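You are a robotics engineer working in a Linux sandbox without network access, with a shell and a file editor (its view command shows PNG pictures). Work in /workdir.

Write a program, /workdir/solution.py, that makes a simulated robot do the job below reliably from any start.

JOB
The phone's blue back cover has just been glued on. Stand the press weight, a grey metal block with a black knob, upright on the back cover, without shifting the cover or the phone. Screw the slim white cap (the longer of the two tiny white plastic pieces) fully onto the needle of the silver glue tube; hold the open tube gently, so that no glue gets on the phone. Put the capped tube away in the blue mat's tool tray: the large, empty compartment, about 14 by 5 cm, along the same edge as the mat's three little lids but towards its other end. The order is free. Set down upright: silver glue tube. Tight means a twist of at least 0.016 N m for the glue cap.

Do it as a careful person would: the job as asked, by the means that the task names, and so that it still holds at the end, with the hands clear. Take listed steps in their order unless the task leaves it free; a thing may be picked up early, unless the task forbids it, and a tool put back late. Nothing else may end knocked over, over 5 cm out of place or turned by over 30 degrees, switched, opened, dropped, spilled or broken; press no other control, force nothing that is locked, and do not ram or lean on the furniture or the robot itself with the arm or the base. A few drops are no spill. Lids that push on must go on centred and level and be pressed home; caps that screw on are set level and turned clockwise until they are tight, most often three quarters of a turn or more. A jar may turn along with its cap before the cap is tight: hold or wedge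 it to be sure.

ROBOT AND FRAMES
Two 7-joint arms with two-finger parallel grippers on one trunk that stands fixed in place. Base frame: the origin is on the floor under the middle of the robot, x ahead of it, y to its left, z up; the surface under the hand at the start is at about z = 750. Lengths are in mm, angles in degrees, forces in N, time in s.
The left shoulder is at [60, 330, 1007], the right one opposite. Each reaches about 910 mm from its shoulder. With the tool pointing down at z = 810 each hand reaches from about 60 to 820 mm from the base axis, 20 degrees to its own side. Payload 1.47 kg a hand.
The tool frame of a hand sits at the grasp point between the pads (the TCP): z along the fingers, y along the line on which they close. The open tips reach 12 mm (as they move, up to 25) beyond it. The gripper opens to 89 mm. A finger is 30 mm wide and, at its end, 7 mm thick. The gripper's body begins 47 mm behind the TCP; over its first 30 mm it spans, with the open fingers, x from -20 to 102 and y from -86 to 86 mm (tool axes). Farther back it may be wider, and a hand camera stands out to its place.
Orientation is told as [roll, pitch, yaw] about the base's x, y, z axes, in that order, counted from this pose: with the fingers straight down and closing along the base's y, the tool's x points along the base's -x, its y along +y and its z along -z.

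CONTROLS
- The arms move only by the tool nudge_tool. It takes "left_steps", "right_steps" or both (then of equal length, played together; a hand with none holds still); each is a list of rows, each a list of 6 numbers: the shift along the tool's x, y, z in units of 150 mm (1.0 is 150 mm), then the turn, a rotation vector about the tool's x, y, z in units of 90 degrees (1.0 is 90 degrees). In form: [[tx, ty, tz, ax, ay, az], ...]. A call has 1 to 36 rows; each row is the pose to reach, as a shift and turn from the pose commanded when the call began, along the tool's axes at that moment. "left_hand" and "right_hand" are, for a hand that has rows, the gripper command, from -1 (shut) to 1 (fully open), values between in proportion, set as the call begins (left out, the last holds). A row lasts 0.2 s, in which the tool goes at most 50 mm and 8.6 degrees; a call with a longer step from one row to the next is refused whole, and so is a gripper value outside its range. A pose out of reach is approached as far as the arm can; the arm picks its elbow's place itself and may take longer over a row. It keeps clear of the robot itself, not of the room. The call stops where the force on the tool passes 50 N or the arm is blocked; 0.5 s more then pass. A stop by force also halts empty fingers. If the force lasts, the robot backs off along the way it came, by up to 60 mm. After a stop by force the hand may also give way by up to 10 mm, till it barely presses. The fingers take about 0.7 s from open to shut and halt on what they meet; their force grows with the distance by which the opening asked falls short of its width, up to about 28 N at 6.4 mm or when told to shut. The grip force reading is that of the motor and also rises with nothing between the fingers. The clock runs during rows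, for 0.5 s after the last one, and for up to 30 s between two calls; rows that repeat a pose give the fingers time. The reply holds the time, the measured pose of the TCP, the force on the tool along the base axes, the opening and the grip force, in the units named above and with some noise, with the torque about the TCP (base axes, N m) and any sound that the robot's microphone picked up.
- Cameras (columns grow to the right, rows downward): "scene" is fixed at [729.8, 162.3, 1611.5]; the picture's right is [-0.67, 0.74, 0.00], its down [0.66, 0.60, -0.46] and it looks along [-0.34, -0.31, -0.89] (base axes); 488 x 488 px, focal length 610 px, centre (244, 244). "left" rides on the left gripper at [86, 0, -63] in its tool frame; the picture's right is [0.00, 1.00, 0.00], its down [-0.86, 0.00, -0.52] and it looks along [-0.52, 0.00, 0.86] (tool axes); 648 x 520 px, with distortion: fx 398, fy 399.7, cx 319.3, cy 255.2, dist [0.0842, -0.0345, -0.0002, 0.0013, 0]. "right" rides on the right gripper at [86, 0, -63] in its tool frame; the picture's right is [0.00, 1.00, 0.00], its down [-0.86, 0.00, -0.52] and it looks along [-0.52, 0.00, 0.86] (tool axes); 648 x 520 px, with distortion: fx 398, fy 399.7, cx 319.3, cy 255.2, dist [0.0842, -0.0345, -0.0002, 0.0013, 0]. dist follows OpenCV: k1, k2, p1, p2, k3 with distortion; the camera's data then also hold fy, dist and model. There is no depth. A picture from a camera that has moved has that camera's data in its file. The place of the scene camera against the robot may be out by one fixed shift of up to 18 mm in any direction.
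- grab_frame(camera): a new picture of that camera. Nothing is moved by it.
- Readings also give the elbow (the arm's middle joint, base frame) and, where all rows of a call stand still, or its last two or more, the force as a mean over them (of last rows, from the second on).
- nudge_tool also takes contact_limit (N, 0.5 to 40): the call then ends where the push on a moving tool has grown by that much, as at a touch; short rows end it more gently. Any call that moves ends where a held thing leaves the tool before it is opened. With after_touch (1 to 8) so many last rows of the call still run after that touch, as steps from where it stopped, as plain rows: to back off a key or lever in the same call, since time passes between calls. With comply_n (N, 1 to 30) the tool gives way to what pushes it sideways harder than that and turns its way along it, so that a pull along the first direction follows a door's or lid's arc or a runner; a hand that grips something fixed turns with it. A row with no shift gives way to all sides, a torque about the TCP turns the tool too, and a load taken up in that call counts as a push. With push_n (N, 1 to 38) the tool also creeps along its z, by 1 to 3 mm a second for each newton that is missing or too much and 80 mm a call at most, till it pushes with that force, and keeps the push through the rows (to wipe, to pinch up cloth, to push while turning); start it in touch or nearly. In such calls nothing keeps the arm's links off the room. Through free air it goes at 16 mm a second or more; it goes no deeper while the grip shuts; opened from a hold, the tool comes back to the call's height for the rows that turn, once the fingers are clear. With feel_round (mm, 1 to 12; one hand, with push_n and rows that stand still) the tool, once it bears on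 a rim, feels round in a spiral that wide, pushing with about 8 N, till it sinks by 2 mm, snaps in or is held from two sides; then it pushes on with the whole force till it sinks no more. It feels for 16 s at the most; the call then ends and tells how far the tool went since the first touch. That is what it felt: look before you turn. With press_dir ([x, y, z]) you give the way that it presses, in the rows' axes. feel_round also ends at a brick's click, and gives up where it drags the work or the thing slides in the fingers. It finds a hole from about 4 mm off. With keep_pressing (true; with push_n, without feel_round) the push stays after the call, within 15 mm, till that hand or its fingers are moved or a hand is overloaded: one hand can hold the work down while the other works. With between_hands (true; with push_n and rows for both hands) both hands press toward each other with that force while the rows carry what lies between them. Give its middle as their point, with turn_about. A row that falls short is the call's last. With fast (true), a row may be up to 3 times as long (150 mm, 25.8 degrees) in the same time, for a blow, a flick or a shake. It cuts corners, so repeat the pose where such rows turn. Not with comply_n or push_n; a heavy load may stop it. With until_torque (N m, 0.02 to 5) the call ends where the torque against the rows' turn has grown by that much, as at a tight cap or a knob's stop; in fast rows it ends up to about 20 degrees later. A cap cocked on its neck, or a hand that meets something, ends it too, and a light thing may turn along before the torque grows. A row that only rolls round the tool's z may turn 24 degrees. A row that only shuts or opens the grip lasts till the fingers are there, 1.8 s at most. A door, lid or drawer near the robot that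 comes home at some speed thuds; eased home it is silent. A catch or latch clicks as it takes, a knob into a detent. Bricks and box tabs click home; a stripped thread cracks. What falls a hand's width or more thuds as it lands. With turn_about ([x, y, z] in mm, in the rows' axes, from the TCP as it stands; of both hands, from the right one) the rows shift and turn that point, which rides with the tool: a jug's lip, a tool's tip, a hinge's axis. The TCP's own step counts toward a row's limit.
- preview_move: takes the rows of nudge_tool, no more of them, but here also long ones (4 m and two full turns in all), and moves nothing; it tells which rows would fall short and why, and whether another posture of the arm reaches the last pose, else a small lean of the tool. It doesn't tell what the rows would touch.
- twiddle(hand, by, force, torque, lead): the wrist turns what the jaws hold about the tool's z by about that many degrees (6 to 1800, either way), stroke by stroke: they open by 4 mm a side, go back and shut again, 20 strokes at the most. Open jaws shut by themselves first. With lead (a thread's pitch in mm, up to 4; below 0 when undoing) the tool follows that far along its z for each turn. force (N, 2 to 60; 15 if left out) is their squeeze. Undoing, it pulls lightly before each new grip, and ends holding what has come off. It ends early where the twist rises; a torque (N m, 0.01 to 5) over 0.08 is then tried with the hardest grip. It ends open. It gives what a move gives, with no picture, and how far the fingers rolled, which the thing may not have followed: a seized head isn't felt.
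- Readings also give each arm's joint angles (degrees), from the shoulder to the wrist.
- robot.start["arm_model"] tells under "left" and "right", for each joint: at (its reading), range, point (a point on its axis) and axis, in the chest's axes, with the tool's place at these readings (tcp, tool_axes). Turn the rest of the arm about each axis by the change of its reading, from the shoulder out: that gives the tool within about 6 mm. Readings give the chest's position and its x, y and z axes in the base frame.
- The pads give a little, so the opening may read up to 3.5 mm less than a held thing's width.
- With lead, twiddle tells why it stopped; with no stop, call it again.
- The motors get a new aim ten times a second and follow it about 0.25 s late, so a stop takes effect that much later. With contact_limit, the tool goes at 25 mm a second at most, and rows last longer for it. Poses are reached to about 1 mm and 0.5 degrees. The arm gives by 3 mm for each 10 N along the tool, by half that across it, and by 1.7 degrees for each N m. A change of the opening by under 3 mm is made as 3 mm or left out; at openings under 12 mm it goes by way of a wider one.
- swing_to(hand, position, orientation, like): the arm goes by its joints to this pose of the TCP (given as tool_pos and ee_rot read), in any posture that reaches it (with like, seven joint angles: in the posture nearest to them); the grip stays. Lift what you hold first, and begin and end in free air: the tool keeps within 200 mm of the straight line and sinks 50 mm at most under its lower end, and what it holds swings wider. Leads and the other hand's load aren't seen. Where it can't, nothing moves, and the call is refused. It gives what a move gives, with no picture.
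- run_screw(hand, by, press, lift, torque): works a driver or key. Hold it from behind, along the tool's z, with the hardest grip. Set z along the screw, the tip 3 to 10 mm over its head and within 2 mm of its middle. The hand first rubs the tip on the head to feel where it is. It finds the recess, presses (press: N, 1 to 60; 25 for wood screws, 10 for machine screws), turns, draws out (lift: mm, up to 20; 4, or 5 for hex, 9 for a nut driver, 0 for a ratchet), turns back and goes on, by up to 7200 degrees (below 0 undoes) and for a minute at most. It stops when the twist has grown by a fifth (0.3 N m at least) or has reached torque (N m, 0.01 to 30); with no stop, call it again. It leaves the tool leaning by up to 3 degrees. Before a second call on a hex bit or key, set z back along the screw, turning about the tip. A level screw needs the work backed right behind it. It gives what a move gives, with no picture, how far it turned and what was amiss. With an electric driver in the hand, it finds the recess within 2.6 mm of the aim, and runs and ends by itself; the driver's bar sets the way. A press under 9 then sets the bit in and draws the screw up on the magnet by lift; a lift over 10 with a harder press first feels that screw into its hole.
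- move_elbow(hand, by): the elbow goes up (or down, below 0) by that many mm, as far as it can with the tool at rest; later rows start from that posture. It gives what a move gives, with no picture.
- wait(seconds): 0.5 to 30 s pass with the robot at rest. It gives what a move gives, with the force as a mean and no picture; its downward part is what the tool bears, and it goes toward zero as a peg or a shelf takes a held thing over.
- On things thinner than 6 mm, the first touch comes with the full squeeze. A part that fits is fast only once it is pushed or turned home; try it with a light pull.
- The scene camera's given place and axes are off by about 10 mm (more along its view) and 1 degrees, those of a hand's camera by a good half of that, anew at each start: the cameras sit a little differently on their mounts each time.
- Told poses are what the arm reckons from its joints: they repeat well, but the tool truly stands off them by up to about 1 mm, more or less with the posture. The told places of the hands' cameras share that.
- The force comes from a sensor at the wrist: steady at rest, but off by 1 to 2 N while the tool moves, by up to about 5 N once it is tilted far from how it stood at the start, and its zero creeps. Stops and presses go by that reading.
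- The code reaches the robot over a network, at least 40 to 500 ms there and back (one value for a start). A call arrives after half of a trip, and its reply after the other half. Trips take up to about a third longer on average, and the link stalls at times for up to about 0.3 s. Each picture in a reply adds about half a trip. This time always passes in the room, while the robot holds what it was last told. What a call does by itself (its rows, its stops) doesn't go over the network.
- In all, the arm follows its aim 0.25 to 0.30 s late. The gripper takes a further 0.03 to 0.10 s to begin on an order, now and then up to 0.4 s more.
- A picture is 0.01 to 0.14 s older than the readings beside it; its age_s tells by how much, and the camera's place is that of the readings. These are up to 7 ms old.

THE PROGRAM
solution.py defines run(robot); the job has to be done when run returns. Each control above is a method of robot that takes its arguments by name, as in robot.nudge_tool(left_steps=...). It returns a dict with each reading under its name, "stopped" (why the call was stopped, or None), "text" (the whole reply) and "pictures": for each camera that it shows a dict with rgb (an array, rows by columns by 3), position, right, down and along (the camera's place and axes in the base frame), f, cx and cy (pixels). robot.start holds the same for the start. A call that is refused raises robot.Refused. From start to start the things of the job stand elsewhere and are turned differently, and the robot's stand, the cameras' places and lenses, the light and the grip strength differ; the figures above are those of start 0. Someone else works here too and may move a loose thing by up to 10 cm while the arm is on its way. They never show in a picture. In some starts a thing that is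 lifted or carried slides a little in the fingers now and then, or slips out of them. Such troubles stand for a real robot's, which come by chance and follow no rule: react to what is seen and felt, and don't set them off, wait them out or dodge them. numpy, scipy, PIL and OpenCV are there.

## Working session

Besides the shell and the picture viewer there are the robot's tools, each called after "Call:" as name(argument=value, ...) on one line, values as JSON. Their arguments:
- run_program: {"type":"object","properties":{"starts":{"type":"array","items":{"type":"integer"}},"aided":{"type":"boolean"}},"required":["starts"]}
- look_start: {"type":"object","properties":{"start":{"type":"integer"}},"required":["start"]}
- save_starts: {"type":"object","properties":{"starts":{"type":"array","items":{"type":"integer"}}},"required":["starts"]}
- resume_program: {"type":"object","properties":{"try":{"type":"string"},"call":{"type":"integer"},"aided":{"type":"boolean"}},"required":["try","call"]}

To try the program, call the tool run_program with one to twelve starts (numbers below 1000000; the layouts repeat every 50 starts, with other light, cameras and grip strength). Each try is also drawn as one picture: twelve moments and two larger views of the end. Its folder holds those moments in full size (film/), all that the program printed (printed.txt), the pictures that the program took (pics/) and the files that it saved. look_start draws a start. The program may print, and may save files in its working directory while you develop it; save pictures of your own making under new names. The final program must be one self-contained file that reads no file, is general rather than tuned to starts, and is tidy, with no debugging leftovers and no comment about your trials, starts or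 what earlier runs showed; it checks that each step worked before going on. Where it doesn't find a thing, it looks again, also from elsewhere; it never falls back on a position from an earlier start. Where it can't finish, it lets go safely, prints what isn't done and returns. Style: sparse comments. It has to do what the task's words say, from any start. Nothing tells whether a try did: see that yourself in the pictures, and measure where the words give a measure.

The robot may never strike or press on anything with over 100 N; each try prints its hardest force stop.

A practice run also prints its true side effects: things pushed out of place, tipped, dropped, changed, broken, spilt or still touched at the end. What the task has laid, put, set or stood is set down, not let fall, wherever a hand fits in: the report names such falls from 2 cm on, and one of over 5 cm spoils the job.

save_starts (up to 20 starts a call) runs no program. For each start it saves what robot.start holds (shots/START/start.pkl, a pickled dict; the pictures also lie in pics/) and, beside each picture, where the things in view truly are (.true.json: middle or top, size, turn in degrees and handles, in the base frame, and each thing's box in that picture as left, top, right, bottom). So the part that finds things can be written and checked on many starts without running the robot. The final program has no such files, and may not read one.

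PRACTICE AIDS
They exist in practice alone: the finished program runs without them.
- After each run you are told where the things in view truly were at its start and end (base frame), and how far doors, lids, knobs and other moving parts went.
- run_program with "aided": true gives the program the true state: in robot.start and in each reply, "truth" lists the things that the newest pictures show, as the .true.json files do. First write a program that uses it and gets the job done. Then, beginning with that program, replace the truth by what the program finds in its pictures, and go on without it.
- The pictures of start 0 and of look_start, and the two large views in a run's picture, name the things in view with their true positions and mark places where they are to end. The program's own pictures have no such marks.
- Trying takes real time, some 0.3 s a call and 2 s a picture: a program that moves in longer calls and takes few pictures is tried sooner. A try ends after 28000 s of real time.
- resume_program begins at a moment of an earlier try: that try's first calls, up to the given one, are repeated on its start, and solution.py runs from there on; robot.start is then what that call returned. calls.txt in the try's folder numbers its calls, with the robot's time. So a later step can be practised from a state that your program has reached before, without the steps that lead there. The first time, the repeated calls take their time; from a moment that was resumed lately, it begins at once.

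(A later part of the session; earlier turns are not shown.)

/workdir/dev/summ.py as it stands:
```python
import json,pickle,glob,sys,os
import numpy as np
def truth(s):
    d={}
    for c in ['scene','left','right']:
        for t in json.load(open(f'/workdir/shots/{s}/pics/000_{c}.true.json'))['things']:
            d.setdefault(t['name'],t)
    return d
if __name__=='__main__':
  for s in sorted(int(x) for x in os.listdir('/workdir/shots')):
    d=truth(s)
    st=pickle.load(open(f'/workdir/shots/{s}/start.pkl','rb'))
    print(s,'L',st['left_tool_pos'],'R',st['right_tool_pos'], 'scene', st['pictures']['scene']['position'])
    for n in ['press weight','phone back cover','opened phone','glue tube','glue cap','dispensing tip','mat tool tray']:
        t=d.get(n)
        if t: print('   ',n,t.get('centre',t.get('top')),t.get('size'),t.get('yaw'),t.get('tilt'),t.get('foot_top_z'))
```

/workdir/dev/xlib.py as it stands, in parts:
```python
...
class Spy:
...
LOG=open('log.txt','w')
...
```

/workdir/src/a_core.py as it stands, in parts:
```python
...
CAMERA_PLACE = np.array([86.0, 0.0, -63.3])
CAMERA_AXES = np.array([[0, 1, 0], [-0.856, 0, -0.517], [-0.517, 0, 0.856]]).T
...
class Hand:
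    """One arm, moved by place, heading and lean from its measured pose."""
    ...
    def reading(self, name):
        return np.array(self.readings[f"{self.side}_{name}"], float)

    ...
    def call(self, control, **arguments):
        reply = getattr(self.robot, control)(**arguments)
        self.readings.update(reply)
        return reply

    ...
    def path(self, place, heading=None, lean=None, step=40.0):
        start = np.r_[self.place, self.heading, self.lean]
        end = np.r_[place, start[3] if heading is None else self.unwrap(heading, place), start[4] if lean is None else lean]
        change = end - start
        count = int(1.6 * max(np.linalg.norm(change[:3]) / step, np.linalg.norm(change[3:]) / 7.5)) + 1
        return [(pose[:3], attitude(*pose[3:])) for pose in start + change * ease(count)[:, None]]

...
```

Call:
run_program(starts=[33,35,31,7], aided=true)

```text
start 33: the program crashed; ended at 237 s after 136 calls; force stops 0; side effects: none; picture: runs/032_start33/film.png
truly, at the start (base frame, mm): press weight middle [898.0, -320.0, 776.0], turned 0.0 degrees; phone back cover middle [534.0, -25.0, 762.0], turned -90.0 degrees; glue tube middle [551.0, -162.0, 766.0], turned 171.0 degrees; mat tool tray top [672.0, -187.0, 753.0], turned -90.0 degrees; screwdriver swivel cap middle [505.0, -336.0, 759.0], turned to 0.0 degrees (shut 0.0, open 360.0); paste jar lid middle [473.0, 250.0, 769.0], turned -90.0 degrees; glue cap middle [533.0, 89.0, 757.0], turned -175.0 degrees; solder paste jar middle [473.0, 250.0, 760.0], turned -90.0 degrees; stained wipe middle [508.0, 221.0, 754.0], its own corners [[513.0, 189.0, 750.0], [507.0, 182.0, 751.0], [500.0, 189.0, 752.0], [500.0, 198.0, 753.0]], 31% lying open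; precision screwdriver middle [570.0, -347.0, 757.0], turned 81.0 degrees; opened phone middle [534.0, -25.0, 757.0], turned -83.0 degrees; sensor ribbon middle [512.0, -68.0, 762.0]; holder thumb screw middle [596.0, 232.0, 772.0], turned to 0.0 degrees (shut 0.0, open 360.0); holder backstop middle [596.0, 232.0, 760.0], slid to 0.0 (shut 0.0, open 20.0); silicone repair mat middle [560.0, -81.0, 754.0], turned -90.0 degrees; metal opening pick middle [635.0, 55.0, 755.0], turned -90.0 degrees
truly, at the end (base frame, mm): press weight middle [692.0, -74.0, 784.0], turned -70.0 degrees; phone back cover middle [534.0, -25.0, 762.0], turned -90.0 degrees; glue tube middle [511.0, -226.0, 806.0], turned -180.0 degrees; mat tool tray top [672.0, -187.0, 753.0], turned -90.0 degrees; yellow spudger middle [690.0, -46.0, 755.0], turned -90.0 degrees; plastic pry card middle [684.0, -47.0, 753.0], turned -90.0 degrees; right mat lid middle [685.0, 24.0, 759.0], turned to -0.0 degrees (shut 0.0, open 150.0); silicone repair mat middle [560.0, -81.0, 754.0], turned -90.0 degrees; metal opening pick middle [635.0, 55.0, 755.0], turned -90.0 degrees; opened phone middle [534.0, -25.0, 757.0], turned -83.0 degrees; old phone screen middle [840.0, -15.0, 751.0], turned -90.0 degrees; sensor ribbon middle [512.0, -68.0, 762.0]; glue cap middle [511.0, -226.0, 852.0], turned 90.0 degrees; temperature dial middle [477.0, 534.0, 801.0], turned to 0.0 degrees (shut 0.0, open 240.0); board brush middle [860.0, -222.0, 753.0], turned -59.0 degrees; paste jar lid middle [473.0, 250.0, 769.0], turned -90.0 degrees
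truly, parts that move: screwdriver swivel cap turns from 0 (shut) to 360 (open) degrees: 0 at the start, 0 to 0 on the way, 0 at the end; holder thumb screw turns from 0 (shut) to 360 (open) degrees: 0 at the start, 0 to 0 on the way, 0 at the end; holder backstop slides from 0 (shut) to 20 (open) mm: 0 at the start, 0 to 0 on the way, 0 at the end; temperature dial turns from 0 (shut) to 240 (open) degrees: 0 at the start, 0 to 0 on the way, 0 at the end; right mat lid turns from 0 (shut) to 150 (open) degrees: -0 at the start, -0 to -0 on the way, -0 at the end; middle mat lid turns from 0 (shut) to 150 (open) degrees: -0 at the start, -0 to -0 on the way, -0 at the end; left mat lid turns from 0 (shut) to 150 (open) degrees: -0 at the start, -0 to -0 on the way, -0 at the end; charger switch slides from 0 (shut) to 10 (open) mm: 0 at the start, 0 to 0 on the way, 0 at the end
the right hand lost what it held
a pose is out of the right arm's reach
a pose is out of the right arm's reach
a pose is out of the right arm's reach
a pose is out of the right arm's reach
the right hand lost what it held
a pose is out of the right arm's reach
Traceback (most recent call last):
  File "solution.py", line 505, in run
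    step()
    ~~~~^^
  File "solution.py", line 427, in place_weight
    hand.move(at_height(over + 110 * side, hand.place[2]), end, step=30)
    ~~~~~~~~~^^^^^^^^^^^^^^^^^^^^^^^^^^^^^^^^^^^^^^^^^^^^^^^^^^^^^^^^^^^
  File "solution.py", line 192, in move
    stopped = self.follow(self.path(place, heading, lean, step), grip)
  File "solution.py", line 179, in follow
    stopped = self.send(self.rows(poses[first:first + 23]), grip, **options)
  File "solution.py", line 167, in send
    raise Trouble(f"a pose is out of the {self.side} arm's reach")
<run_path>.Trouble: a pose is out of the right arm's reach

During handling of the above exception, another exception occurred:

Traceback (most recent call last):
  File "solution.py", line 556, in run
    try: _run(Spy(robot))
         ~~~~^^^^^^^^^^^^
  File "solution.py", line 512, in run
    hand.move(at_height(hand.place, CLEAR_Z))
    ~~~~~~~~~^^^^^^^^^^^^^^^^^^^^^^^^^^^^^^^^
  File "solution.py", line 192, in move
    stopped = self.follow(self.path(place, heading, lean, step), grip)
  File "solution.py", line 179, in follow
    stopped = self.send(self.rows(poses[first:first + 23]), grip, **options)
  File "solution.py", line 167, in send
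    raise Trouble(f"a pose is out of the {self.side} arm's reach")
<run_path>.Trouble: a pose is out of the right arm's reach

start 35: the program ran to its end; ended at 246 s after 129 calls; force stops 0; side effects: none; picture: runs/032_start35/film.png
truly, at the start (base frame, mm): press weight middle [885.0, -232.0, 776.0], turned -171.0 degrees; phone back cover middle [534.0, 75.0, 762.0], turned -90.0 degrees; glue tube middle [551.0, -62.0, 766.0], turned 171.0 degrees; mat tool tray top [672.0, -87.0, 753.0], turned -90.0 degrees; screwdriver swivel cap middle [505.0, -236.0, 759.0], turned to 0.0 degrees (shut 0.0, open 360.0); precision screwdriver middle [570.0, -247.0, 757.0], turned 81.0 degrees; sensor ribbon middle [512.0, 32.0, 762.0]; opened phone middle [534.0, 75.0, 757.0], turned -83.0 degrees; glue cap middle [533.0, 189.0, 757.0], turned -175.0 degrees; silicone repair mat middle [560.0, 19.0, 754.0], turned -90.0 degrees; paste jar lid middle [473.0, 350.0, 769.0], turned -90.0 degrees; stained wipe middle [508.0, 321.0, 754.0], its own corners [[513.0, 289.0, 750.0], [507.0, 282.0, 751.0], [500.0, 289.0, 752.0], [500.0, 298.0, 753.0]], 31% lying open; solder paste jar middle [473.0, 350.0, 760.0], turned -90.0 degrees; battery charger middle [583.0, -447.0, 758.0], turned -90.0 degrees; metal opening pick middle [635.0, 155.0, 755.0], turned -90.0 degrees; dispensing tip middle [643.0, 201.0, 756.0], turned -144.0 degrees
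truly, at the end (base frame, mm): press weight middle [533.0, 74.0, 788.0], turned -91.0 degrees; phone back cover middle [533.0, 75.0, 762.0], turned -90.0 degrees; glue tube middle [672.0, -90.0, 806.0], turned -99.0 degrees; mat tool tray top [672.0, -87.0, 753.0], turned -90.0 degrees; paste jar lid middle [473.0, 350.0, 769.0], turned -90.0 degrees; stained wipe middle [508.0, 321.0, 754.0], its own corners [[513.0, 289.0, 750.0], [507.0, 282.0, 751.0], [500.0, 289.0, 752.0], [500.0, 298.0, 753.0]], 31% lying open; charger switch middle [556.0, -499.0, 769.0], slid to 0.0 (shut 0.0, open 10.0); battery charger middle [583.0, -447.0, 758.0], turned -90.0 degrees; precision screwdriver middle [570.0, -247.0, 757.0], turned 81.0 degrees; temperature dial middle [477.0, 634.0, 801.0], turned to 0.0 degrees (shut 0.0, open 240.0); circuit board holder middle [639.0, 325.0, 760.0], turned -102.0 degrees; glue stripper motor middle [701.0, 416.0, 774.0], turned 22.0 degrees; spare battery middle [700.0, -445.0, 752.0], turned -87.0 degrees; stripper rod middle [728.0, 349.0, 773.0], turned to 0.0 degrees (shut 0.0, open 360.0); metal opening pick middle [635.0, 155.0, 755.0], turned -90.0 degrees; left mat lid middle [685.0, 208.0, 759.0], turned to -0.0 degrees (shut 0.0, open 150.0)
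truly, parts that move: screwdriver swivel cap turns from 0 (shut) to 360 (open) degrees: 0 at the start, 0 to 0 on the way, 0 at the end; holder thumb screw turns from 0 (shut) to 360 (open) degrees: 0 at the start, 0 to 0 on the way, 0 at the end; holder backstop slides from 0 (shut) to 20 (open) mm: 0 at the start, 0 to 0 on the way, 0 at the end; temperature dial turns from 0 (shut) to 240 (open) degrees: 0 at the start, 0 to 0 on the way, 0 at the end; sprung holder jaw slides from 0 (shut) to 24 (open) mm: -0 at the start, -0 to -0 on the way, -0 at the end; stripper switch slides from 0 (shut) to 8 (open) mm: 0 at the start, 0 to 0 on the way, 0 at the end; charger switch slides from 0 (shut) to 10 (open) mm: 0 at the start, 0 to 0 on the way, 0 at the end; right mat lid turns from 0 (shut) to 150 (open) degrees: -0 at the start, -0 to -0 on the way, -0 at the end
the right hand lost what it held

start 31: the program ran to its end; ended at 176 s after 108 calls; force stops 0; side effects: none; picture: runs/032_start31/film.png
truly, at the start (base frame, mm): press weight middle [869.0, 41.0, 776.0], turned 7.0 degrees; phone back cover middle [484.0, 25.0, 762.0], turned -90.0 degrees; glue tube middle [501.0, -112.0, 766.0], turned 171.0 degrees; mat tool tray top [622.0, -137.0, 753.0], turned -90.0 degrees; paste jar lid middle [423.0, 300.0, 769.0], turned -90.0 degrees; glue cap middle [483.0, 139.0, 757.0], turned -175.0 degrees; stained wipe middle [458.0, 271.0, 754.0], its own corners [[463.0, 239.0, 750.0], [457.0, 232.0, 751.0], [450.0, 239.0, 752.0], [450.0, 248.0, 753.0]], 31% lying open; solder paste jar middle [423.0, 300.0, 760.0], turned -90.0 degrees; holder thumb screw middle [546.0, 282.0, 772.0], turned to 0.0 degrees (shut 0.0,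 open 360.0); holder backstop middle [546.0, 282.0, 760.0], slid to 0.0 (shut 0.0, open 20.0); dispensing tip middle [593.0, 151.0, 756.0], turned -144.0 degrees; opened phone middle [484.0, 25.0, 757.0], turned -83.0 degrees; sprung holder jaw middle [592.0, 272.0, 762.0], slid to -0.0 (shut 0.0, open 24.0); metal opening pick middle [585.0, 105.0, 755.0], turned -90.0 degrees; circuit board holder middle [589.0, 275.0, 760.0], turned -102.0 degrees; screwdriver swivel cap middle [455.0, -286.0, 759.0], turned to 0.0 degrees (shut 0.0, open 360.0)
truly, at the end (base frame, mm): press weight middle [869.0, 41.0, 776.0], turned 7.0 degrees; phone back cover middle [484.0, 25.0, 762.0], turned -90.0 degrees; glue tube middle [494.0, -172.0, 806.0], turned 179.0 degrees; mat tool tray top [622.0, -137.0, 753.0], turned -90.0 degrees; paste jar lid middle [423.0, 300.0, 769.0], turned -90.0 degrees; solder paste jar middle [423.0, 300.0, 760.0], turned -90.0 degrees; stained wipe middle [458.0, 271.0, 754.0], its own corners [[463.0, 239.0, 750.0], [457.0, 232.0, 751.0], [450.0, 239.0, 752.0], [450.0, 248.0, 753.0]], 31% lying open; glue cap middle [494.0, -172.0, 852.0], turned 78.0 degrees; holder thumb screw middle [546.0, 282.0, 772.0], turned to 0.0 degrees (shut 0.0, open 360.0); holder backstop middle [546.0, 282.0, 760.0], slid to 0.0 (shut 0.0, open 20.0); sensor ribbon middle [462.0, -18.0, 762.0]; sprung holder jaw middle [592.0, 272.0, 762.0], slid to -0.0 (shut 0.0, open 24.0); circuit board holder middle [589.0, 275.0, 760.0], turned -102.0 degrees; opened phone middle [484.0, 25.0, 757.0], turned -83.0 degrees; glue stripper motor middle [651.0, 366.0, 774.0], turned 22.0 degrees; silicone repair mat middle [510.0, -31.0, 754.0], turned -90.0 degrees
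truly, parts that move: holder thumb screw turns from 0 (shut) to 360 (open) degrees: 0 at the start, 0 to 0 on the way, 0 at the end; holder backstop slides from 0 (shut) to 20 (open) mm: 0 at the start, 0 to 0 on the way, 0 at the end; sprung holder jaw slides from 0 (shut) to 24 (open) mm: -0 at the start, -0 to -0 on the way, -0 at the end; screwdriver swivel cap turns from 0 (shut) to 360 (open) degrees: 0 at the start, 0 to 0 on the way, 0 at the end; right mat lid turns from 0 (shut) to 150 (open) degrees: -0 at the start, -0 to -0 on the way, -0 at the end; middle mat lid turns from 0 (shut) to 150 (open) degrees: -0 at the start, -0 to -0 on the way, -0 at the end; left mat lid turns from 0 (shut) to 150 (open) degrees: -0 at the start, -0 to -0 on the way, -0 at the end; stripper rod turns from 0 (shut) to 360 (open) degrees: 0 at the start, 0 to 0 on the way, 0 at the end
a pose is out of the right arm's reach
a pose is out of the right arm's reach
a pose is out of the right arm's reach
a pose is out of the right arm's reach
a pose is out of the right arm's reach
a pose is out of the right arm's reach
a pose is out of the right arm's reach

start 7: the program ran to its end; ended at 190 s after 104 calls; force stops 0; side effects: none; picture: runs/032_start7/film.png
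truly, at the start (base frame, mm): press weight middle [855.0, -333.0, 776.0], turned -5.0 degrees; phone back cover middle [484.0, -25.0, 762.0], turned -90.0 degrees; glue tube middle [501.0, -162.0, 766.0], turned 171.0 degrees; mat tool tray top [622.0, -187.0, 753.0], turned -90.0 degrees; glue cap middle [483.0, 89.0, 757.0], turned -175.0 degrees; precision screwdriver middle [520.0, -347.0, 757.0], turned 81.0 degrees; screwdriver swivel cap middle [455.0, -336.0, 759.0], turned to 0.0 degrees (shut 0.0, open 360.0); paste jar lid middle [423.0, 250.0, 769.0], turned -90.0 degrees; stained wipe middle [458.0, 221.0, 754.0], its own corners [[463.0, 189.0, 750.0], [457.0, 182.0, 751.0], [450.0, 189.0, 752.0], [450.0, 198.0, 753.0]], 31% lying open; holder thumb screw middle [546.0, 232.0, 772.0], turned to 0.0 degrees (shut 0.0, open 360.0); opened phone middle [484.0, -25.0, 757.0], turned -83.0 degrees; solder paste jar middle [423.0, 250.0, 760.0], turned -90.0 degrees; dispensing tip middle [593.0, 101.0, 756.0], turned -144.0 degrees; metal opening pick middle [585.0, 55.0, 755.0], turned -90.0 degrees; holder backstop middle [546.0, 232.0, 760.0], slid to 0.0 (shut 0.0, open 20.0); sensor ribbon middle [462.0, -68.0, 762.0]
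truly, at the end (base frame, mm): press weight middle [483.0, -25.0, 788.0], turned -85.0 degrees; phone back cover middle [484.0, -25.0, 762.0], turned -90.0 degrees; glue tube middle [622.0, -187.0, 806.0], turned 103.0 degrees; mat tool tray top [622.0, -187.0, 753.0], turned -90.0 degrees; screwdriver swivel cap middle [455.0, -336.0, 759.0], turned to 0.0 degrees (shut 0.0, open 360.0); paste jar lid middle [423.0, 250.0, 769.0], turned -90.0 degrees; precision screwdriver middle [520.0, -347.0, 757.0], turned 81.0 degrees; solder paste jar middle [423.0, 250.0, 760.0], turned -90.0 degrees; stained wipe middle [458.0, 221.0, 754.0], its own corners [[463.0, 189.0, 750.0], [457.0, 182.0, 751.0], [450.0, 189.0, 752.0], [450.0, 198.0, 753.0]], 31% lying open; battery charger middle [533.0, -547.0, 758.0], turned -90.0 degrees; glue cap middle [622.0, -187.0, 852.0], turned -8.0 degrees; charger switch middle [506.0, -599.0, 769.0], slid to 0.0 (shut 0.0, open 10.0); glue stripper motor middle [651.0, 316.0, 774.0], turned 22.0 degrees; sprung holder jaw middle [592.0, 222.0, 762.0], slid to -0.0 (shut 0.0, open 24.0); circuit board holder middle [589.0, 225.0, 760.0], turned -102.0 degrees; stripper rod middle [678.0, 249.0, 773.0], turned to 0.0 degrees (shut 0.0, open 360.0)
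truly, parts that move: screwdriver swivel cap turns from 0 (shut) to 360 (open) degrees: 0 at the start, 0 to 0 on the way, 0 at the end; holder thumb screw turns from 0 (shut) to 360 (open) degrees: 0 at the start, 0 to 0 on the way, 0 at the end; holder backstop slides from 0 (shut) to 20 (open) mm: 0 at the start, 0 to 0 on the way, 0 at the end; stripper switch slides from 0 (shut) to 8 (open) mm: 0 at the start, 0 to 0 on the way, 0 at the end; sprung holder jaw slides from 0 (shut) to 24 (open) mm: -0 at the start, -0 to -0 on the way, -0 at the end; charger switch slides from 0 (shut) to 10 (open) mm: 0 at the start, 0 to 0 on the way, 0 at the end; right mat lid turns from 0 (shut) to 150 (open) degrees: -0 at the start, -0 to -0 on the way, -0 at the end; middle mat lid turns from 0 (shut) to 150 (open) degrees: -0 at the start, -0 to -0 on the way, -0 at the end
```

```bash
cd /workdir; for s in 33 35 31 7; do echo "== $s"; sed 's/\[383[^]]*\] y-175 t92//; s/  */ /g' runs/032_start$s/log.txt | grep -v "mat True\|enter\|^[0-9]* open" | cut -c1-190 | awk '!(/TROUBLE a pose/ && n++>1)'; done
```

```text
== 33
48 squeezed r [ 502.6 -180.6 780.8] h97 l-12 w 31.6 g 5.5 F [ 0.1 -0.1 -0.2] Tz 0.01 | [505, -201, 766] y-172 t90 [533, 89, 757] y-175 t92
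50 TROUBLE the right hand lost what it held r [ 502.5 -184.6 803.4] h97 l1 w 29.2 g 0.0 F [ 0.2 0.7 -0.6] Tz 0.01 | [505, -198, 766] y-173 t90 [533, 89, 757] y-175 t92
72 squeezed r [ 501.8 -178.1 780.9] h97 l-12 w 31.6 g 4.0 F [ 0.7 -0.1 -0.1] Tz 0.0 | [504, -198, 766] y-172 t90 [533, 89, 757] y-175 t92
74 squeezed r [ 501.9 -178.1 781. ] h97 l-12 w 31.6 g 7.2 F [ 0.4 -0.4 -0.5] Tz -0.01 | [504, -198, 766] y-172 t90 [533, 89, 757] y-175 t92
80 erect None r [ 509.2 -240.4 831.9] h90 l78 w 31.6 g 6.9 F [ 0.3 -1.1 2.4] Tz 0.08 | [509, -226, 811] y-180 t1 [533, 89, 757] y-175 t92
82 touch True r [ 509.9 -240.9 826.3] h90 l78 w 31.6 g 6.5 F [ 0. -0.9 3.4] Tz 0.02 | [509, -226, 806] y-180 t0 [533, 89, 757] y-175 t92
100 cap lifted l [531.5 102.3 817.2] h-85 l45 w 8.0 g 27.9 F [0. 0.1 0.1] Tz -0.01 | [510, -226, 806] y-180 t0 [533, 90, 792] y-176 t92
110 off [-1. -1. 0.] model [-1.2 -1.1 0. ] l [ 484.8 -226. 895.6] h-180 l-48 w 8.0 g 28.2 F [ 0.1 -0.1 0.4] Tz 0.0 | [510, -226, 806] y-180 t0 [511, -225, 885] y90 t0
112 off [0. 0. 0.] model [-1. -0.6 0. ] l [ 484. -226.5 895.9] h-180 l-48 w 8.0 g 28.7 F [ 0.4 -0.1 0.3] Tz 0.0 | [510, -226, 806] y-180 t0 [510, -226, 885] y90 t0
119 seat True l [ 484.4 -226.1 863.1] h-180 l-48 w 8.0 g 27.6 F [ 0. -0.3 1. ] Tz 0.02 | [511, -226, 806] y-180 t0 [511, -226, 852] y90 t0
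121 released l [ 484.4 -226.2 863.1] h-180 l-48 w 26.4 g 0.1 F [ 0.2 -0.2 0.4] Tz 0.01 | [511, -226, 806] y-180 t0 [511, -226, 852] y90 t0
144 TROUBLE a pose is out of the right arm's reach r [ 805.3 -260. 928.8] h1 l44 w 88.4 g 0.0 F [ 1.1 0.8 -0.2] Tz -0.04 | [511, -226, 806] y-180 t0 [511, -226, 852] y90 t0
156 TROUBLE a pose is out of the right arm's reach r [ 804.7 -261.9 928.2] h0 l44 w 88.4 g 0.0 F [0.7 0.8 0.1] Tz -0.05 | [511, -226, 806] y-180 t0 [511, -226, 852] y90 t0
201 knob r [ 886.9 -319.8 806.5] h1 l47 w 22.0 g 27.8 F [2. 0.2 0. ] Tz -0.12 | [898, -320, 776] y0 t0 [534, -25, 762] y-90 t1
203 TROUBLE the right hand lost what it held r [ 886.6 -320.3 840.3] h1 l47 w 0.0 g 22.1 F [1.4 0.7 0. ] Tz -0.04 | [511, -226, 806] y-180 t0 [511, -226, 852] y90 t0
226 knob r [ 888.1 -319.7 806.2] h1 l47 w 22.0 g 28.0 F [ 1.7 0.1 -0.1] Tz -0.04 | [899, -320, 776] y0 t0 [534, -25, 762] y-90 t1
228 lifted r [ 887.2 -320.5 841.1] h1 l47 w 22.0 g 28.1 F [ 1.1 1. -7.2] Tz -0.05 | [899, -320, 811] y0 t1 [534, -25, 762] y-90 t1
== 35
44 squeezed r [553.9 -42.1 781.3] h81 l-12 w 31.6 g 5.6 F [0. 0.2 0.5] Tz -0.01 | [551, -62, 766] y171 t90 [533, 189, 757] y-175 t92
49 erect None r [ 509.5 -142.2 831.8] h90 l78 w 31.6 g 6.7 F [-0.1 -0.1 -0.4] Tz -0.02 | [510, -127, 813] y-180 t0 [533, 189, 757] y-175 t92
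52 touch True r [ 510.2 -141.3 825.4] h90 l78 w 31.6 g 6.2 F [0.2 0.1 0.3] Tz 0.01 | [510, -127, 806] y-180 t0 [533, 189, 757] y-175 t92
73 cap lifted l [531.7 201.5 817.2] h-85 l45 w 8.2 g 27.6 F [-0.3 0.4 -0.1] Tz 0.02 | [510, -127, 806] y-180 t0 [533, 188, 792] y-175 t92
84 off [ 0. -1. 0.] model [-1. -1.9 0. ] l [ 483.8 -127.1 894.9] h-180 l-48 w 8.2 g 28.0 F [0. 0.8 0. ] Tz -0.09 | [510, -127, 806] y-180 t0 [510, -126, 884] y90 t0
91 seat True l [ 484.5 -127.7 863.6] h-180 l-48 w 8.2 g 27.3 F [0. 0.2 0.6] Tz -0.03 | [510, -128, 806] y-180 t0 [510, -128, 852] y90 t0
94 released l [ 484.5 -127.7 863.6] h-180 l-48 w 26.5 g 0.1 F [0. 0.3 0.1] Tz -0.03 | [510, -128, 806] y-180 t0 [510, -128, 852] y90 t0
126 knob r [ 874.4 -233.6 806.7] h7 l45 w 22.2 g 27.8 F [-0.1 0.9 0.3] Tz 0.02 | [885, -233, 776] y-171 t0 [534, 75, 762] y-90 t1
129 lifted r [ 873.9 -233.7 841.2] h7 l45 w 22.2 g 27.4 F [-0.1 -0.1 -7.1] Tz -0.03 | [885, -233, 810] y-171 t0 [534, 75, 762] y-90 t1
132 TROUBLE the right hand lost what it held r [749.5 -72.5 842.3] h51 l45 w 0.0 g 22.8 F [-0.3 0.1 0. ] Tz -0.04 | [510, -128, 806] y-180 t0 [510, -128, 852] y90 t0
156 knob r [ 782.9 -114.5 806.4] h7 l45 w 24.2 g 28.1 F [0.2 0.6 0.5] Tz 0.02 | [793, -114, 776] y-151 t0 [534, 75, 762] y-90 t1
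158 lifted r [ 782.2 -114.2 840.9] h7 l45 w 24.2 g 28.0 F [ 0.1 0. -7. ] Tz -0.02 | [793, -113, 811] y-151 t0 [534, 75, 762] y-90 t1
165 over r [529.3 65.3 831. ] h68 l45 w 24.2 g 28.2 F [ 0. 0.1 -7.1] Tz -0.02 | [534, 75, 801] y-90 t0 [534, 75, 762] y-90 t1
169 down True r [529.9 65.2 819.7] h68 l45 w 24.2 g 27.9 F [ 0.2 0. -6.8] Tz 0.0 | [534, 75, 789] y-90 t0 [534, 75, 762] y-90 t1
170 down more r [530.4 65.7 819.5] h68 l45 w 24.2 g 28.1 F [ 0.3 0.8 -3.2] Tz 0.02 | [535, 75, 789] y-90 t1 [534, 75, 762] y-90 t1
193 stroke 200 None r [ 510.8 -128.1 871.9] h-36 l0 w 9.0 g 27.8 F [-1.1 -0.5 5.8] Tz -0.01 | [511, -128, 806] y178 t0 [511, -128, 851] y-110 t0
205 stroke 376 None r [ 511.3 -128.6 867.9] h-12 l0 w 8.6 g 27.9 F [ 1.1 -1.2 6.4] Tz -0.01 | [510, -129, 806] y177 t0 [510, -128, 851] y74 t0
217 stroke 549 stopped in row 16 (right hand): the tor r [ 509.8 -128.2 866.8] h-9 l0 w 8.2 g 28.1 F [ 0.1 -0.2 0.1] Tz 0.0 | [509, -128, 806] y171 t0 [509, -128, 850] y-99 t0
219 check r [ 510. -127.3 866.7] h-17 l0 w 8.2 g 28.1 F [-0.8 0.5 5.5] Tz 0.04 | [509, -127, 806] y164 t1 [509, -127, 850] y-107 t0
221 tube lifted r [ 509.9 -127.6 887.6] h-17 l1 w 8.2 g 28.2 F [ 0.1 0.1 -0.5] Tz -0.02 | [509, -128, 826] y164 t0 [509, -128, 871] y-107 t0
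231 tray True r [672.2 -87.6 866.8] h81 l0 w 8.2 g 27.6 F [0. 0.1 0.3] Tz -0.01 | [672, -90, 806] y-99 t0 [672, -89, 850] y-9 t0
235 stowed r [671.8 -88.8 917.4] h81 l0 w 30.4 g 0.0 F [ 0.1 0.1 -0.2] Tz -0.01 | [672, -90, 806] y-99 t0 [672, -90, 850] y-9 t0
== 31
50 squeezed r [ 408.5 -111.4 781.8] h104 l-12 w 31.7 g 5.9 F [ 0.4 -0.1 1. ] Tz -0.01 | [413, -130, 766] y-166 t90 [483, 139, 757] y-175 t92
56 erect None r [ 490.6 -191.2 830.4] h90 l78 w 31.1 g 4.8 F [ 0.4 0.1 -0.3] Tz 0.05 | [490, -174, 809] y178 t2 [483, 139, 757] y-175 t92
58 touch True r [ 490.4 -191.2 826.9] h90 l78 w 31.1 g 4.6 F [0.3 0.1 1.2] Tz 0.02 | [490, -174, 806] y178 t2 [483, 139, 757] y-175 t92
78 cap lifted l [481.5 151.5 816. ] h-85 l45 w 8.8 g 27.8 F [ 0.4 -0.1 0. ] Tz -0.08 | [490, -172, 806] y178 t0 [483, 139, 794] y-176 t91
89 off [2. 0. 0.] model [1.6 0.3 0. ] l [ 464.3 -171.2 894.3] h-180 l-48 w 8.8 g 27.2 F [ 0. -0.1 0.1] Tz 0.05 | [490, -172, 806] y178 t0 [488, -172, 885] y78 t2
91 off [0. 0. 0.] model [1.8 1. 0. ] l [ 466.5 -170.5 894.4] h-180 l-48 w 8.8 g 28.0 F [ 0.1 -0.1 0.1] Tz 0.05 | [490, -172, 806] y178 t0 [490, -172, 885] y78 t2
98 seat True l [ 466.8 -171. 862.4] h-180 l-48 w 8.8 g 27.8 F [ 0.4 -0.3 0.6] Tz 0.07 | [492, -172, 806] y179 t2 [491, -172, 853] y78 t2
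100 released l [ 466.8 -171. 862.4] h-180 l-48 w 25.6 g 0.1 F [ 0.4 -0.2 0.2] Tz 0.07 | [494, -172, 806] y179 t0 [494, -172, 852] y78 t0
122 TROUBLE a pose is out of the right arm's reach r [429.9 -92.4 964.4] h26 l22 w 88.7 g 0.0 F [ 0.2 -0.2 0.2] Tz 0.01 | [494, -172, 806] y179 t0 [494, -172, 852] y78 t0
130 TROUBLE a pose is out of the right arm's reach r [430.6 -93.3 964.5] h26 l22 w 88.7 g 0.1 F [0.2 0. 0.5] Tz 0.0 | [494, -172, 806] y179 t0 [494, -172, 852] y78 t0
== 7
42 squeezed r [ 503.9 -142.1 781.4] h81 l-12 w 31.6 g 4.1 F [ 0. -0.1 0.7] Tz -0.01 | [501, -162, 766] y171 t90 [483, 89, 757] y-175 t92
45 squeezed r [ 503.9 -142.2 781.5] h81 l-12 w 31.2 g 8.8 F [-0.2 0. 0.2] Tz -0.02 | [500, -162, 766] y171 t90 [483, 89, 757] y-175 t92
50 erect None r [ 489.8 -241.3 831.5] h90 l78 w 31.2 g 8.0 F [-0.1 0.4 -0.4] Tz -0.04 | [490, -226, 811] y-180 t0 [483, 89, 757] y-175 t92
52 touch True r [ 489.7 -241.2 825.7] h90 l78 w 31.2 g 8.4 F [-0.2 0.4 0.4] Tz -0.05 | [490, -225, 806] y-180 t0 [483, 89, 757] y-175 t92
72 cap lifted l [480.7 102.1 815.8] h-85 l45 w 8.0 g 23.9 F [1.7 0.2 1.5] Tz -0.18 | [490, -226, 806] y-180 t0 [483, 89, 791] y-176 t91
83 off [-1. 0. 0.] model [-0.4 -0.2 0. ] l [ 465.3 -226.1 896.2] h-180 l-48 w 8.0 g 23.9 F [-1.4 -0.4 1.2] Tz 0.02 | [490, -226, 806] y-180 t0 [491, -226, 887] y90 t0
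91 seat True l [ 464.3 -225.6 860.8] h-180 l-48 w 8.0 g 24.5 F [-1.1 -0.4 2.3] Tz 0.02 | [491, -226, 806] y-180 t0 [491, -226, 852] y90 t0
93 released l [ 464.3 -225.6 860.8] h-180 l-48 w 26.4 g 0.1 F [-1.1 -0.4 1.7] Tz 0.03 | [491, -226, 806] y-180 t0 [491, -226, 852] y90 t0
125 knob r [ 846. -333.5 807.7] h-1 l36 w 22.8 g 24.3 F [ 0.1 -0.3 0.4] Tz -0.07 | [855, -333, 776] y-5 t0 [484, -25, 762] y-90 t1
127 lifted r [ 845.7 -332.7 842.2] h-0 l36 w 22.0 g 24.2 F [ 0. -0.1 -6.8] Tz -0.01 | [855, -332, 810] y-1 t0 [484, -25, 762] y-90 t1
134 over r [483.2 -15.4 833.4] h-85 l36 w 22.0 g 23.7 F [ 0.1 0.6 -7. ] Tz -0.07 | [483, -24, 801] y-86 t1 [484, -25, 762] y-90 t1
138 down True r [483.4 -15.9 826. ] h-85 l36 w 22.0 g 23.3 F [-0.5 0.3 -1.2] Tz -0.1 | [484, -25, 788] y-85 t1 [484, -25, 762] y-90 t1
139 down more r [483.4 -15.8 826. ] h-85 l36 w 22.0 g 24.0 F [-1.5 -0.2 3.5] Tz -0.09 | [484, -25, 788] y-85 t1 [484, -25, 762] y-90 t1
163 stroke 8 stopped in row 3 (right hand): the torque r [ 491.4 -226.2 873.4] h145 l-0 w 8.8 g 24.4 F [-0.3 0.4 0.1] Tz -0.01 | [491, -226, 806] y-176 t0 [491, -226, 852] y82 t0
165 check r [ 492.6 -225.9 873.3] h137 l-0 w 8.8 g 23.8 F [-2.2 -0.2 7. ] Tz -0.01 | [492, -226, 806] y-176 t1 [493, -226, 852] y74 t0
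166 tube lifted r [ 491.2 -225.8 894.4] h137 l0 w 8.8 g 23.9 F [-0.2 0.1 -0.6] Tz -0.01 | [491, -225, 827] y-175 t0 [491, -225, 873] y74 t0
177 tray True r [ 622.3 -187.1 873.1] h55 l-0 w 8.8 g 24.1 F [-0.1 0.2 0.6] Tz 0.0 | [622, -187, 806] y103 t0 [622, -187, 852] y-8 t0
181 stowed r [ 622.1 -187.6 922.8] h55 l-0 w 30.0 g 0.1 F [ 0.1 0.3 -0.2] Tz -0.01 | [622, -187, 806] y103 t0 [622, -187, 852] y-8 t0
```

```bash
cd /workdir; cat dev/ik.py; python3 - <<'EOF'
import sys; sys.path.insert(0,'dev')
from summ import truth
for s in range(40):
    d=truth(s); w=d.get('press weight'); c=d.get('phone back cover')
    print(s,[int(v) for v in w['centre'][:2]] if w else None,int(w['yaw']) if w else None,[int(v) for v in c['centre'][:2]] if c else None,end=' | ')
EOF
```

```text
import pickle,numpy as np,sys
sys.path.insert(0,'dev')
from explib import ori
from scipy.spatial.transform import Rotation as Rot
from scipy.optimize import least_squares
st=pickle.load(open('shots/0/start.pkl','rb')); M=st['arm_model']; CH=np.array([0,0,1007.])
def fk(h,q,pts=False):
    m=M[h]; R=np.eye(3); t=np.zeros(3); P=[]
    for a,p,q0,qi in zip(m['axis'],m['point'],m['at'],q):
        P.append(R@np.array(p)+t+CH)
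        r=Rot.from_rotvec(np.array(a)/np.linalg.norm(a)*(qi-q0),degrees=True).as_matrix(); p=np.array(p)
        t=R@(p-r@p)+t; R=R@r
    out=R@np.array(m['tcp'])+t+CH, R@np.array(m['tool_axes']).T
    return out+(P,) if pts else out
def ik(h,p,R,q0,w=0.02):
    rg=np.array(M[h]['range']); q0=np.array(q0,float)
    def f(q):
        a,b=fk(h,q); return np.r_[a-p,3*Rot.from_matrix(b@R.T).as_rotvec(degrees=True),w*(q-q0)]
    s=least_squares(f,np.clip(q0,rg[:,0]+1,rg[:,1]-1),bounds=(rg[:,0],rg[:,1])); return s.x,np.linalg.norm(s.fun[:6])
if __name__=='__main__':
    QR=[30,10,-15,115,0,60,0]; QL=[40,0,-15,120,0,60,-60]
    def show(h,p,lean,yaw,q0):
        q,e=ik(h,np.array(p,float),ori(0,lean,yaw),q0); print(h,p,lean,yaw,np.round(q).astype(int),'err %.1f'%e,'elbow',np.round(fk(h,q,True)[2][3]))
    show('right',[430,-30,1060],31,-180,QR); show('right',[430,-250,1020],0,-135,QR); show('right',[400,-380,1000],0,-90,QR)
    show('left',[400,380,1000],0,90,QL); show('left',[430,300,980],0,90,QL)
    for w in ((898,-320),(885,-232),(869,41),(855,-333),(820,-4),(757,54),(669,60)):
        for lean in (0,15,30,45):
            az=np.degrees(np.arctan2(w[1]+330,w[0]-60))
            show('right',[w[0],w[1],870],lean,round(az-180),[az,40,0,60,0,60,0])
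0 [718, -95] 63 [484, 25] | 1 [719, -90] 113 [484, 75] | 2 [659, -167] -76 [434, 25] | 3 [820, -4] -93 [434, 75] | 4 [757, 54] 80 [534, 25] | 5 [719, -141] -109 [484, -25] | 6 [767, -26] 105 [534, 75] | 7 [855, -333] -5 [484, -25] | 8 [718, -151] -103 [484, -25] | 9 [663, -85] -67 [434, -25] | 10 [755, -44] 102 [534, 75] | 11 [767, -124] 75 [534, 25] | 12 [669, -31] -91 [434, -25] | 13 [754, -25] 96 [384, 25] | 14 [713, -171] 77 [484, -25] | 15 [704, -46] 85 [484, -25] | 16 [719, 19] -100 [484, 25] | 17 [832, -71] 175 [484, 25] | 18 [714, -86] 105 [484, 25] | 19 [753, -113] 82 [534, 25] | 20 [673, -24] -81 [434, -25] | 21 [819, -62] 8 [434, 25] | 22 [802, -123] -180 [534, -25] | 23 [708, -142] 97 [484, 25] | 24 [714, -68] 89 [484, 25] | 25 [771, -182] 89 [534, -25] | 26 [712, -238] 89 [484, -25] | 27 [820, -53] -50 [434, 25] | 28 [666, -212] -62 [434, -25] | 29 [657, -190] 96 [434, 25] | 30 [669, 60] 107 [434, 75] | 31 [869, 41] 7 [484, 25] | 32 [778, -137] 91 [534, 25] | 33 [898, -320] 0 [534, -25] | 34 [715, 12] -104 [484, 75] | 35 [885, -232] -171 [534, 75] | 36 [765, -217] -115 [534, -25] | 37 [767, -72] 73 [534, 25] | 38 [716, -151] 75 [484, 25] | 39 [819, 0] -87 [434, 75] | 
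```

```bash
cd /workdir; awk '$2>104 && $2<124' runs/032_start31/calls.txt | tr '\n' ';'; echo; awk '$2>130 && $2<146' runs/032_start33/calls.txt | tr '\n' ';'; echo;  awk '$2>224' runs/032_start33/calls.txt | tr '\n' ';'; python3 - <<'EOF'
import pickle
st=pickle.load(open('/workdir/shots/0/start.pkl','rb')); print(st['arm_model']['right']['range'],st['arm_model']['left']['range'])
EOF
```

```text
63 105.5 s nudge_tool;64 110.3 s nudge_tool;65 110.6 s grab_frame;66 112.4 s nudge_tool;67 117.8 s nudge_tool;68 118.0 s grab_frame;69 120.6 s nudge_tool;70 121.8 s swing_to;71 123.8 s nudge_tool;
79 130.6 s nudge_tool;80 130.8 s grab_frame;81 132.4 s nudge_tool;82 137.5 s nudge_tool;83 137.7 s grab_frame;84 142.3 s nudge_tool;85 143.6 s swing_to;
129 224.2 s grab_frame;130 225.8 s nudge_tool;131 227.8 s nudge_tool;132 231.9 s nudge_tool;133 232.9 s swing_to;134 234.5 s nudge_tool;135 235.6 s nudge_tool;136 236.6 s swing_to;[[-175.0, 175.0], [-116.0, 118.0], [-175.0, 175.0], [-3.0, 181.0], [-175.0, 175.0], [-95.0, 178.0], [-175.0, 175.0]] [[-175.0, 175.0], [-116.0, 118.0], [-175.0, 175.0], [-3.0, 181.0], [-175.0, 175.0], [-95.0, 178.0], [-175.0, 175.0]]
```

```bash
cd /workdir; cat > dev/g5.py <<'EOF'
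def run(robot):
    robot=Spy(robot); rd=dict(robot.start); hand=Hand(robot,'right',rd); hand.mount=(CAMERA_PLACE,CAMERA_AXES)
    def say(tag): print(tag,hand.place.round(),'h%.0f l%.0f'%(hand.heading,hand.lean),hand.reading('joint angles').round(),hand.reading('elbow').round(),file=LOG,flush=True)
    say('start')
    goal=(np.array([400.,-380,1000]),90,0) if rd['clock']<125 else (np.array([887.,-320,920]),1,47)
    rows=[[float(v) for v in r] for r in hand.rows(hand.path(*goal)[:23])]
    print(robot.preview_move(right_steps=rows)['text'][:700],file=LOG)
    rep=hand.call('nudge_tool',right_steps=rows); say('after')
    print(rep['stopped'],[l for l in rep['text'].split('\n') if not l.startswith(('left_','right_','clock','chest'))],file=LOG)
    try:
        hand.call('swing_to',hand='right',position=goal[0].tolist(),orientation=[0.,goal[2],goal[1]-180.]); say('swung')
    except robot.Refused as e: print('refused',e,file=LOG)
EOF
cat src/a_core.py dev/xlib.py dev/g5.py > solution.py
```

```text
(no output)
```

Call:
resume_program(try="032_start31", call=68)

```text
start 31: the program ran to its end; ended at 127 s after 3 calls; force stops 0; side effects: none; picture: runs/033_start31/film.png
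truly, at the start (base frame, mm): press weight middle [869.0, 41.0, 776.0], turned 7.0 degrees; phone back cover middle [484.0, 25.0, 762.0], turned -90.0 degrees; glue tube middle [501.0, -112.0, 766.0], turned 171.0 degrees; mat tool tray top [622.0, -137.0, 753.0], turned -90.0 degrees; paste jar lid middle [423.0, 300.0, 769.0], turned -90.0 degrees; glue cap middle [483.0, 139.0, 757.0], turned -175.0 degrees; stained wipe middle [458.0, 271.0, 754.0], its own corners [[463.0, 239.0, 750.0], [457.0, 232.0, 751.0], [450.0, 239.0, 752.0], [450.0, 248.0, 753.0]], 31% lying open; solder paste jar middle [423.0, 300.0, 760.0], turned -90.0 degrees; holder thumb screw middle [546.0, 282.0, 772.0], turned to 0.0 degrees (shut 0.0, open 360.0); holder backstop middle [546.0, 282.0, 760.0], slid to 0.0 (shut 0.0, open 20.0); dispensing tip middle [593.0, 151.0, 756.0], turned -144.0 degrees; opened phone middle [484.0, 25.0, 757.0], turned -83.0 degrees; sprung holder jaw middle [592.0, 272.0, 762.0], slid to -0.0 (shut 0.0, open 24.0); metal opening pick middle [585.0, 105.0, 755.0], turned -90.0 degrees; circuit board holder middle [589.0, 275.0, 760.0], turned -102.0 degrees; screwdriver swivel cap middle [455.0, -286.0, 759.0], turned to 0.0 degrees (shut 0.0, open 360.0)
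truly, at the end (base frame, mm): press weight middle [869.0, 41.0, 776.0], turned 7.0 degrees; phone back cover middle [484.0, 25.0, 762.0], turned -90.0 degrees; glue tube middle [494.0, -172.0, 806.0], turned 179.0 degrees; mat tool tray top [622.0, -137.0, 753.0], turned -90.0 degrees; paste jar lid middle [423.0, 300.0, 769.0], turned -90.0 degrees; solder paste jar middle [423.0, 300.0, 760.0], turned -90.0 degrees; screwdriver swivel cap middle [455.0, -286.0, 759.0], turned to 0.0 degrees (shut 0.0, open 360.0); glue cap middle [494.0, -172.0, 852.0], turned 78.0 degrees; stained wipe middle [458.0, 271.0, 754.0], its own corners [[463.0, 239.0, 750.0], [457.0, 232.0, 751.0], [450.0, 239.0, 752.0], [450.0, 248.0, 753.0]], 31% lying open; precision screwdriver middle [520.0, -297.0, 757.0], turned 81.0 degrees; holder thumb screw middle [546.0, 282.0, 772.0], turned to 0.0 degrees (shut 0.0, open 360.0); purple wire middle [356.0, 421.0, 713.0]; holder backstop middle [546.0, 282.0, 760.0], slid to 0.0 (shut 0.0, open 20.0); battery charger middle [533.0, -497.0, 758.0], turned -90.0 degrees; charger switch middle [506.0, -549.0, 769.0], slid to 0.0 (shut 0.0, open 10.0); sprung holder jaw middle [592.0, 272.0, 762.0], slid to -0.0 (shut 0.0, open 24.0)
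truly, parts that move: holder thumb screw turns from 0 (shut) to 360 (open) degrees: 0 at the start, 0 to 0 on the way, 0 at the end; holder backstop slides from 0 (shut) to 20 (open) mm: 0 at the start, 0 to 0 on the way, 0 at the end; sprung holder jaw slides from 0 (shut) to 24 (open) mm: -0 at the start, -0 to -0 on the way, -0 at the end; screwdriver swivel cap turns from 0 (shut) to 360 (open) degrees: 0 at the start, 0 to 0 on the way, 0 at the end; right mat lid turns from 0 (shut) to 150 (open) degrees: -0 at the start, -0 to -0 on the way, -0 at the end; middle mat lid turns from 0 (shut) to 150 (open) degrees: -0 at the start, -0 to -0 on the way, -0 at the end; left mat lid turns from 0 (shut) to 150 (open) degrees: -0 at the start, -0 to -0 on the way, -0 at the end; charger switch slides from 0 (shut) to 10 (open) mm: 0 at the start, 0 to 0 on the way, 0 at the end
```

Call:
resume_program(try="032_start33", call=83)

```text
start 33: the program ran to its end; ended at 146 s after 3 calls; force stops 0; side effects: none; picture: runs/034_start33/film.png
truly, at the start (base frame, mm): press weight middle [898.0, -320.0, 776.0], turned 0.0 degrees; phone back cover middle [534.0, -25.0, 762.0], turned -90.0 degrees; glue tube middle [551.0, -162.0, 766.0], turned 171.0 degrees; mat tool tray top [672.0, -187.0, 753.0], turned -90.0 degrees; screwdriver swivel cap middle [505.0, -336.0, 759.0], turned to 0.0 degrees (shut 0.0, open 360.0); paste jar lid middle [473.0, 250.0, 769.0], turned -90.0 degrees; glue cap middle [533.0, 89.0, 757.0], turned -175.0 degrees; solder paste jar middle [473.0, 250.0, 760.0], turned -90.0 degrees; stained wipe middle [508.0, 221.0, 754.0], its own corners [[513.0, 189.0, 750.0], [507.0, 182.0, 751.0], [500.0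, 189.0, 752.0], [500.0, 198.0, 753.0]], 31% lying open; precision screwdriver middle [570.0, -347.0, 757.0], turned 81.0 degrees; opened phone middle [534.0, -25.0, 757.0], turned -83.0 degrees; sensor ribbon middle [512.0, -68.0, 762.0]; holder thumb screw middle [596.0, 232.0, 772.0], turned to 0.0 degrees (shut 0.0, open 360.0); holder backstop middle [596.0, 232.0, 760.0], slid to 0.0 (shut 0.0, open 20.0); silicone repair mat middle [560.0, -81.0, 754.0], turned -90.0 degrees; metal opening pick middle [635.0, 55.0, 755.0], turned -90.0 degrees
truly, at the end (base frame, mm): press weight middle [898.0, -320.0, 776.0], turned 0.0 degrees; phone back cover middle [534.0, -25.0, 762.0], turned -90.0 degrees; glue tube middle [511.0, -226.0, 806.0], turned -180.0 degrees; mat tool tray top [672.0, -187.0, 753.0], turned -90.0 degrees; board brush middle [860.0, -222.0, 753.0], turned -59.0 degrees; steel parts dish middle [785.0, -335.0, 758.0], turned -90.0 degrees; polishing cloth middle [836.0, -456.0, 750.0], its own corners [[751.0, -416.0, 751.0], [797.0, -536.0, 750.0], [918.0, -496.0, 751.0], [872.0, -376.0, 750.0]], 100% lying open; temperature dial middle [477.0, 534.0, 801.0], turned to 0.0 degrees (shut 0.0, open 240.0); paste jar lid middle [473.0, 250.0, 769.0], turned -90.0 degrees; solder paste jar middle [473.0, 250.0, 760.0], turned -90.0 degrees; purple wire middle [406.0, 371.0, 713.0]; tweezers arm middle [1020.0, -117.0, 754.0], turned to -0.0 degrees (shut 0.0, open 3.0); stained wipe middle [508.0, 221.0, 754.0], its own corners [[513.0, 189.0, 750.0], [507.0, 182.0, 751.0], [500.0, 189.0, 752.0], [500.0, 198.0, 753.0]], 31% lying open; steel tweezers middle [1020.0, -108.0, 751.0], turned -90.0 degrees; blue wire middle [411.0, 509.0, 706.0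]; orange wire middle [398.0, 501.0, 695.0]
truly, parts that move: screwdriver swivel cap turns from 0 (shut) to 360 (open) degrees: 0 at the start, 0 to 0 on the way, 0 at the end; holder thumb screw turns from 0 (shut) to 360 (open) degrees: 0 at the start, 0 to 0 on the way, 0 at the end; holder backstop slides from 0 (shut) to 20 (open) mm: 0 at the start, 0 to 0 on the way, 0 at the end; temperature dial turns from 0 (shut) to 240 (open) degrees: 0 at the start, 0 to 0 on the way, 0 at the end; right mat lid turns from 0 (shut) to 150 (open) degrees: -0 at the start, -0 to -0 on the way, -0 at the end; middle mat lid turns from 0 (shut) to 150 (open) degrees: -0 at the start, -0 to -0 on the way, -0 at the end; left mat lid turns from 0 (shut) to 150 (open) degrees: -0 at the start, -0 to -0 on the way, -0 at the end; charger switch slides from 0 (shut) to 10 (open) mm: 0 at the start, 0 to 0 on the way, 0 at the end
```

```bash
cd /workdir; cat runs/033_start31/log.txt runs/034_start33/log.txt | cut -c1-900
```

```text
start [443.  24. 943.] h0 l31 [ -98.  -28.  145.   92.  168.  -46. -120.] [ 113. -161. 1246.]
right hand would fall short: row 8, 9, 10, 11, 12, 13, 14, 15, 16, 17, 18, 19, 20, 21 (row 8: joint 3, 5 at its end (1 is at the shoulder); short by 11.0 mm and 3.0 degrees; another posture of the arm reaches the last pose)
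after [430. -93. 959.] h26 l22 [-134.   -5.  169.  111.  176.  -42. -169.] [ 120. -283. 1295.]
None ['right hand out of reach, approached as far as the arm can: row 8 (row 8: joint 3, 5 at its end (1 is at the shoulder); short by 11.0 mm and 3.0 degrees)', "right joints allow a turn about the tool's z of: [340.0, 0.0]"]
swung [ 400. -380. 1000.] h90 l0 [-71.  10.  70. 107. 170. -70.  92.] [ 128. -377. 1293.]
start [494. -25. 944.] h0 l31 [  57.   23.  -12.   94.  154.  -44. -117.] [ 156. -201. 1257.]
right hand would fall short: row 15, 16, 17, 18, 19, 20 (row 15: the arm is stretched; short by 29.0 mm and 1.0 degrees; another posture of the arm reaches the last pose)
after [ 805. -261.  924.] h1 l44 [   0.   68.   41.   27.  127.  -50. -158.] [ 346. -294. 1082.]
None ['right hand out of reach, approached as far as the arm can: row 15 (row 15: the arm is stretched; short by 29.0 mm and 1.0 degrees)', "right joints allow a turn about the tool's z of: [340.0, -20.0]"]
swung [ 887. -320.  920.] h1 l47 [ 20.  56. -29.  66.  51.  19. -31.] [ 323. -263. 1130.]
```

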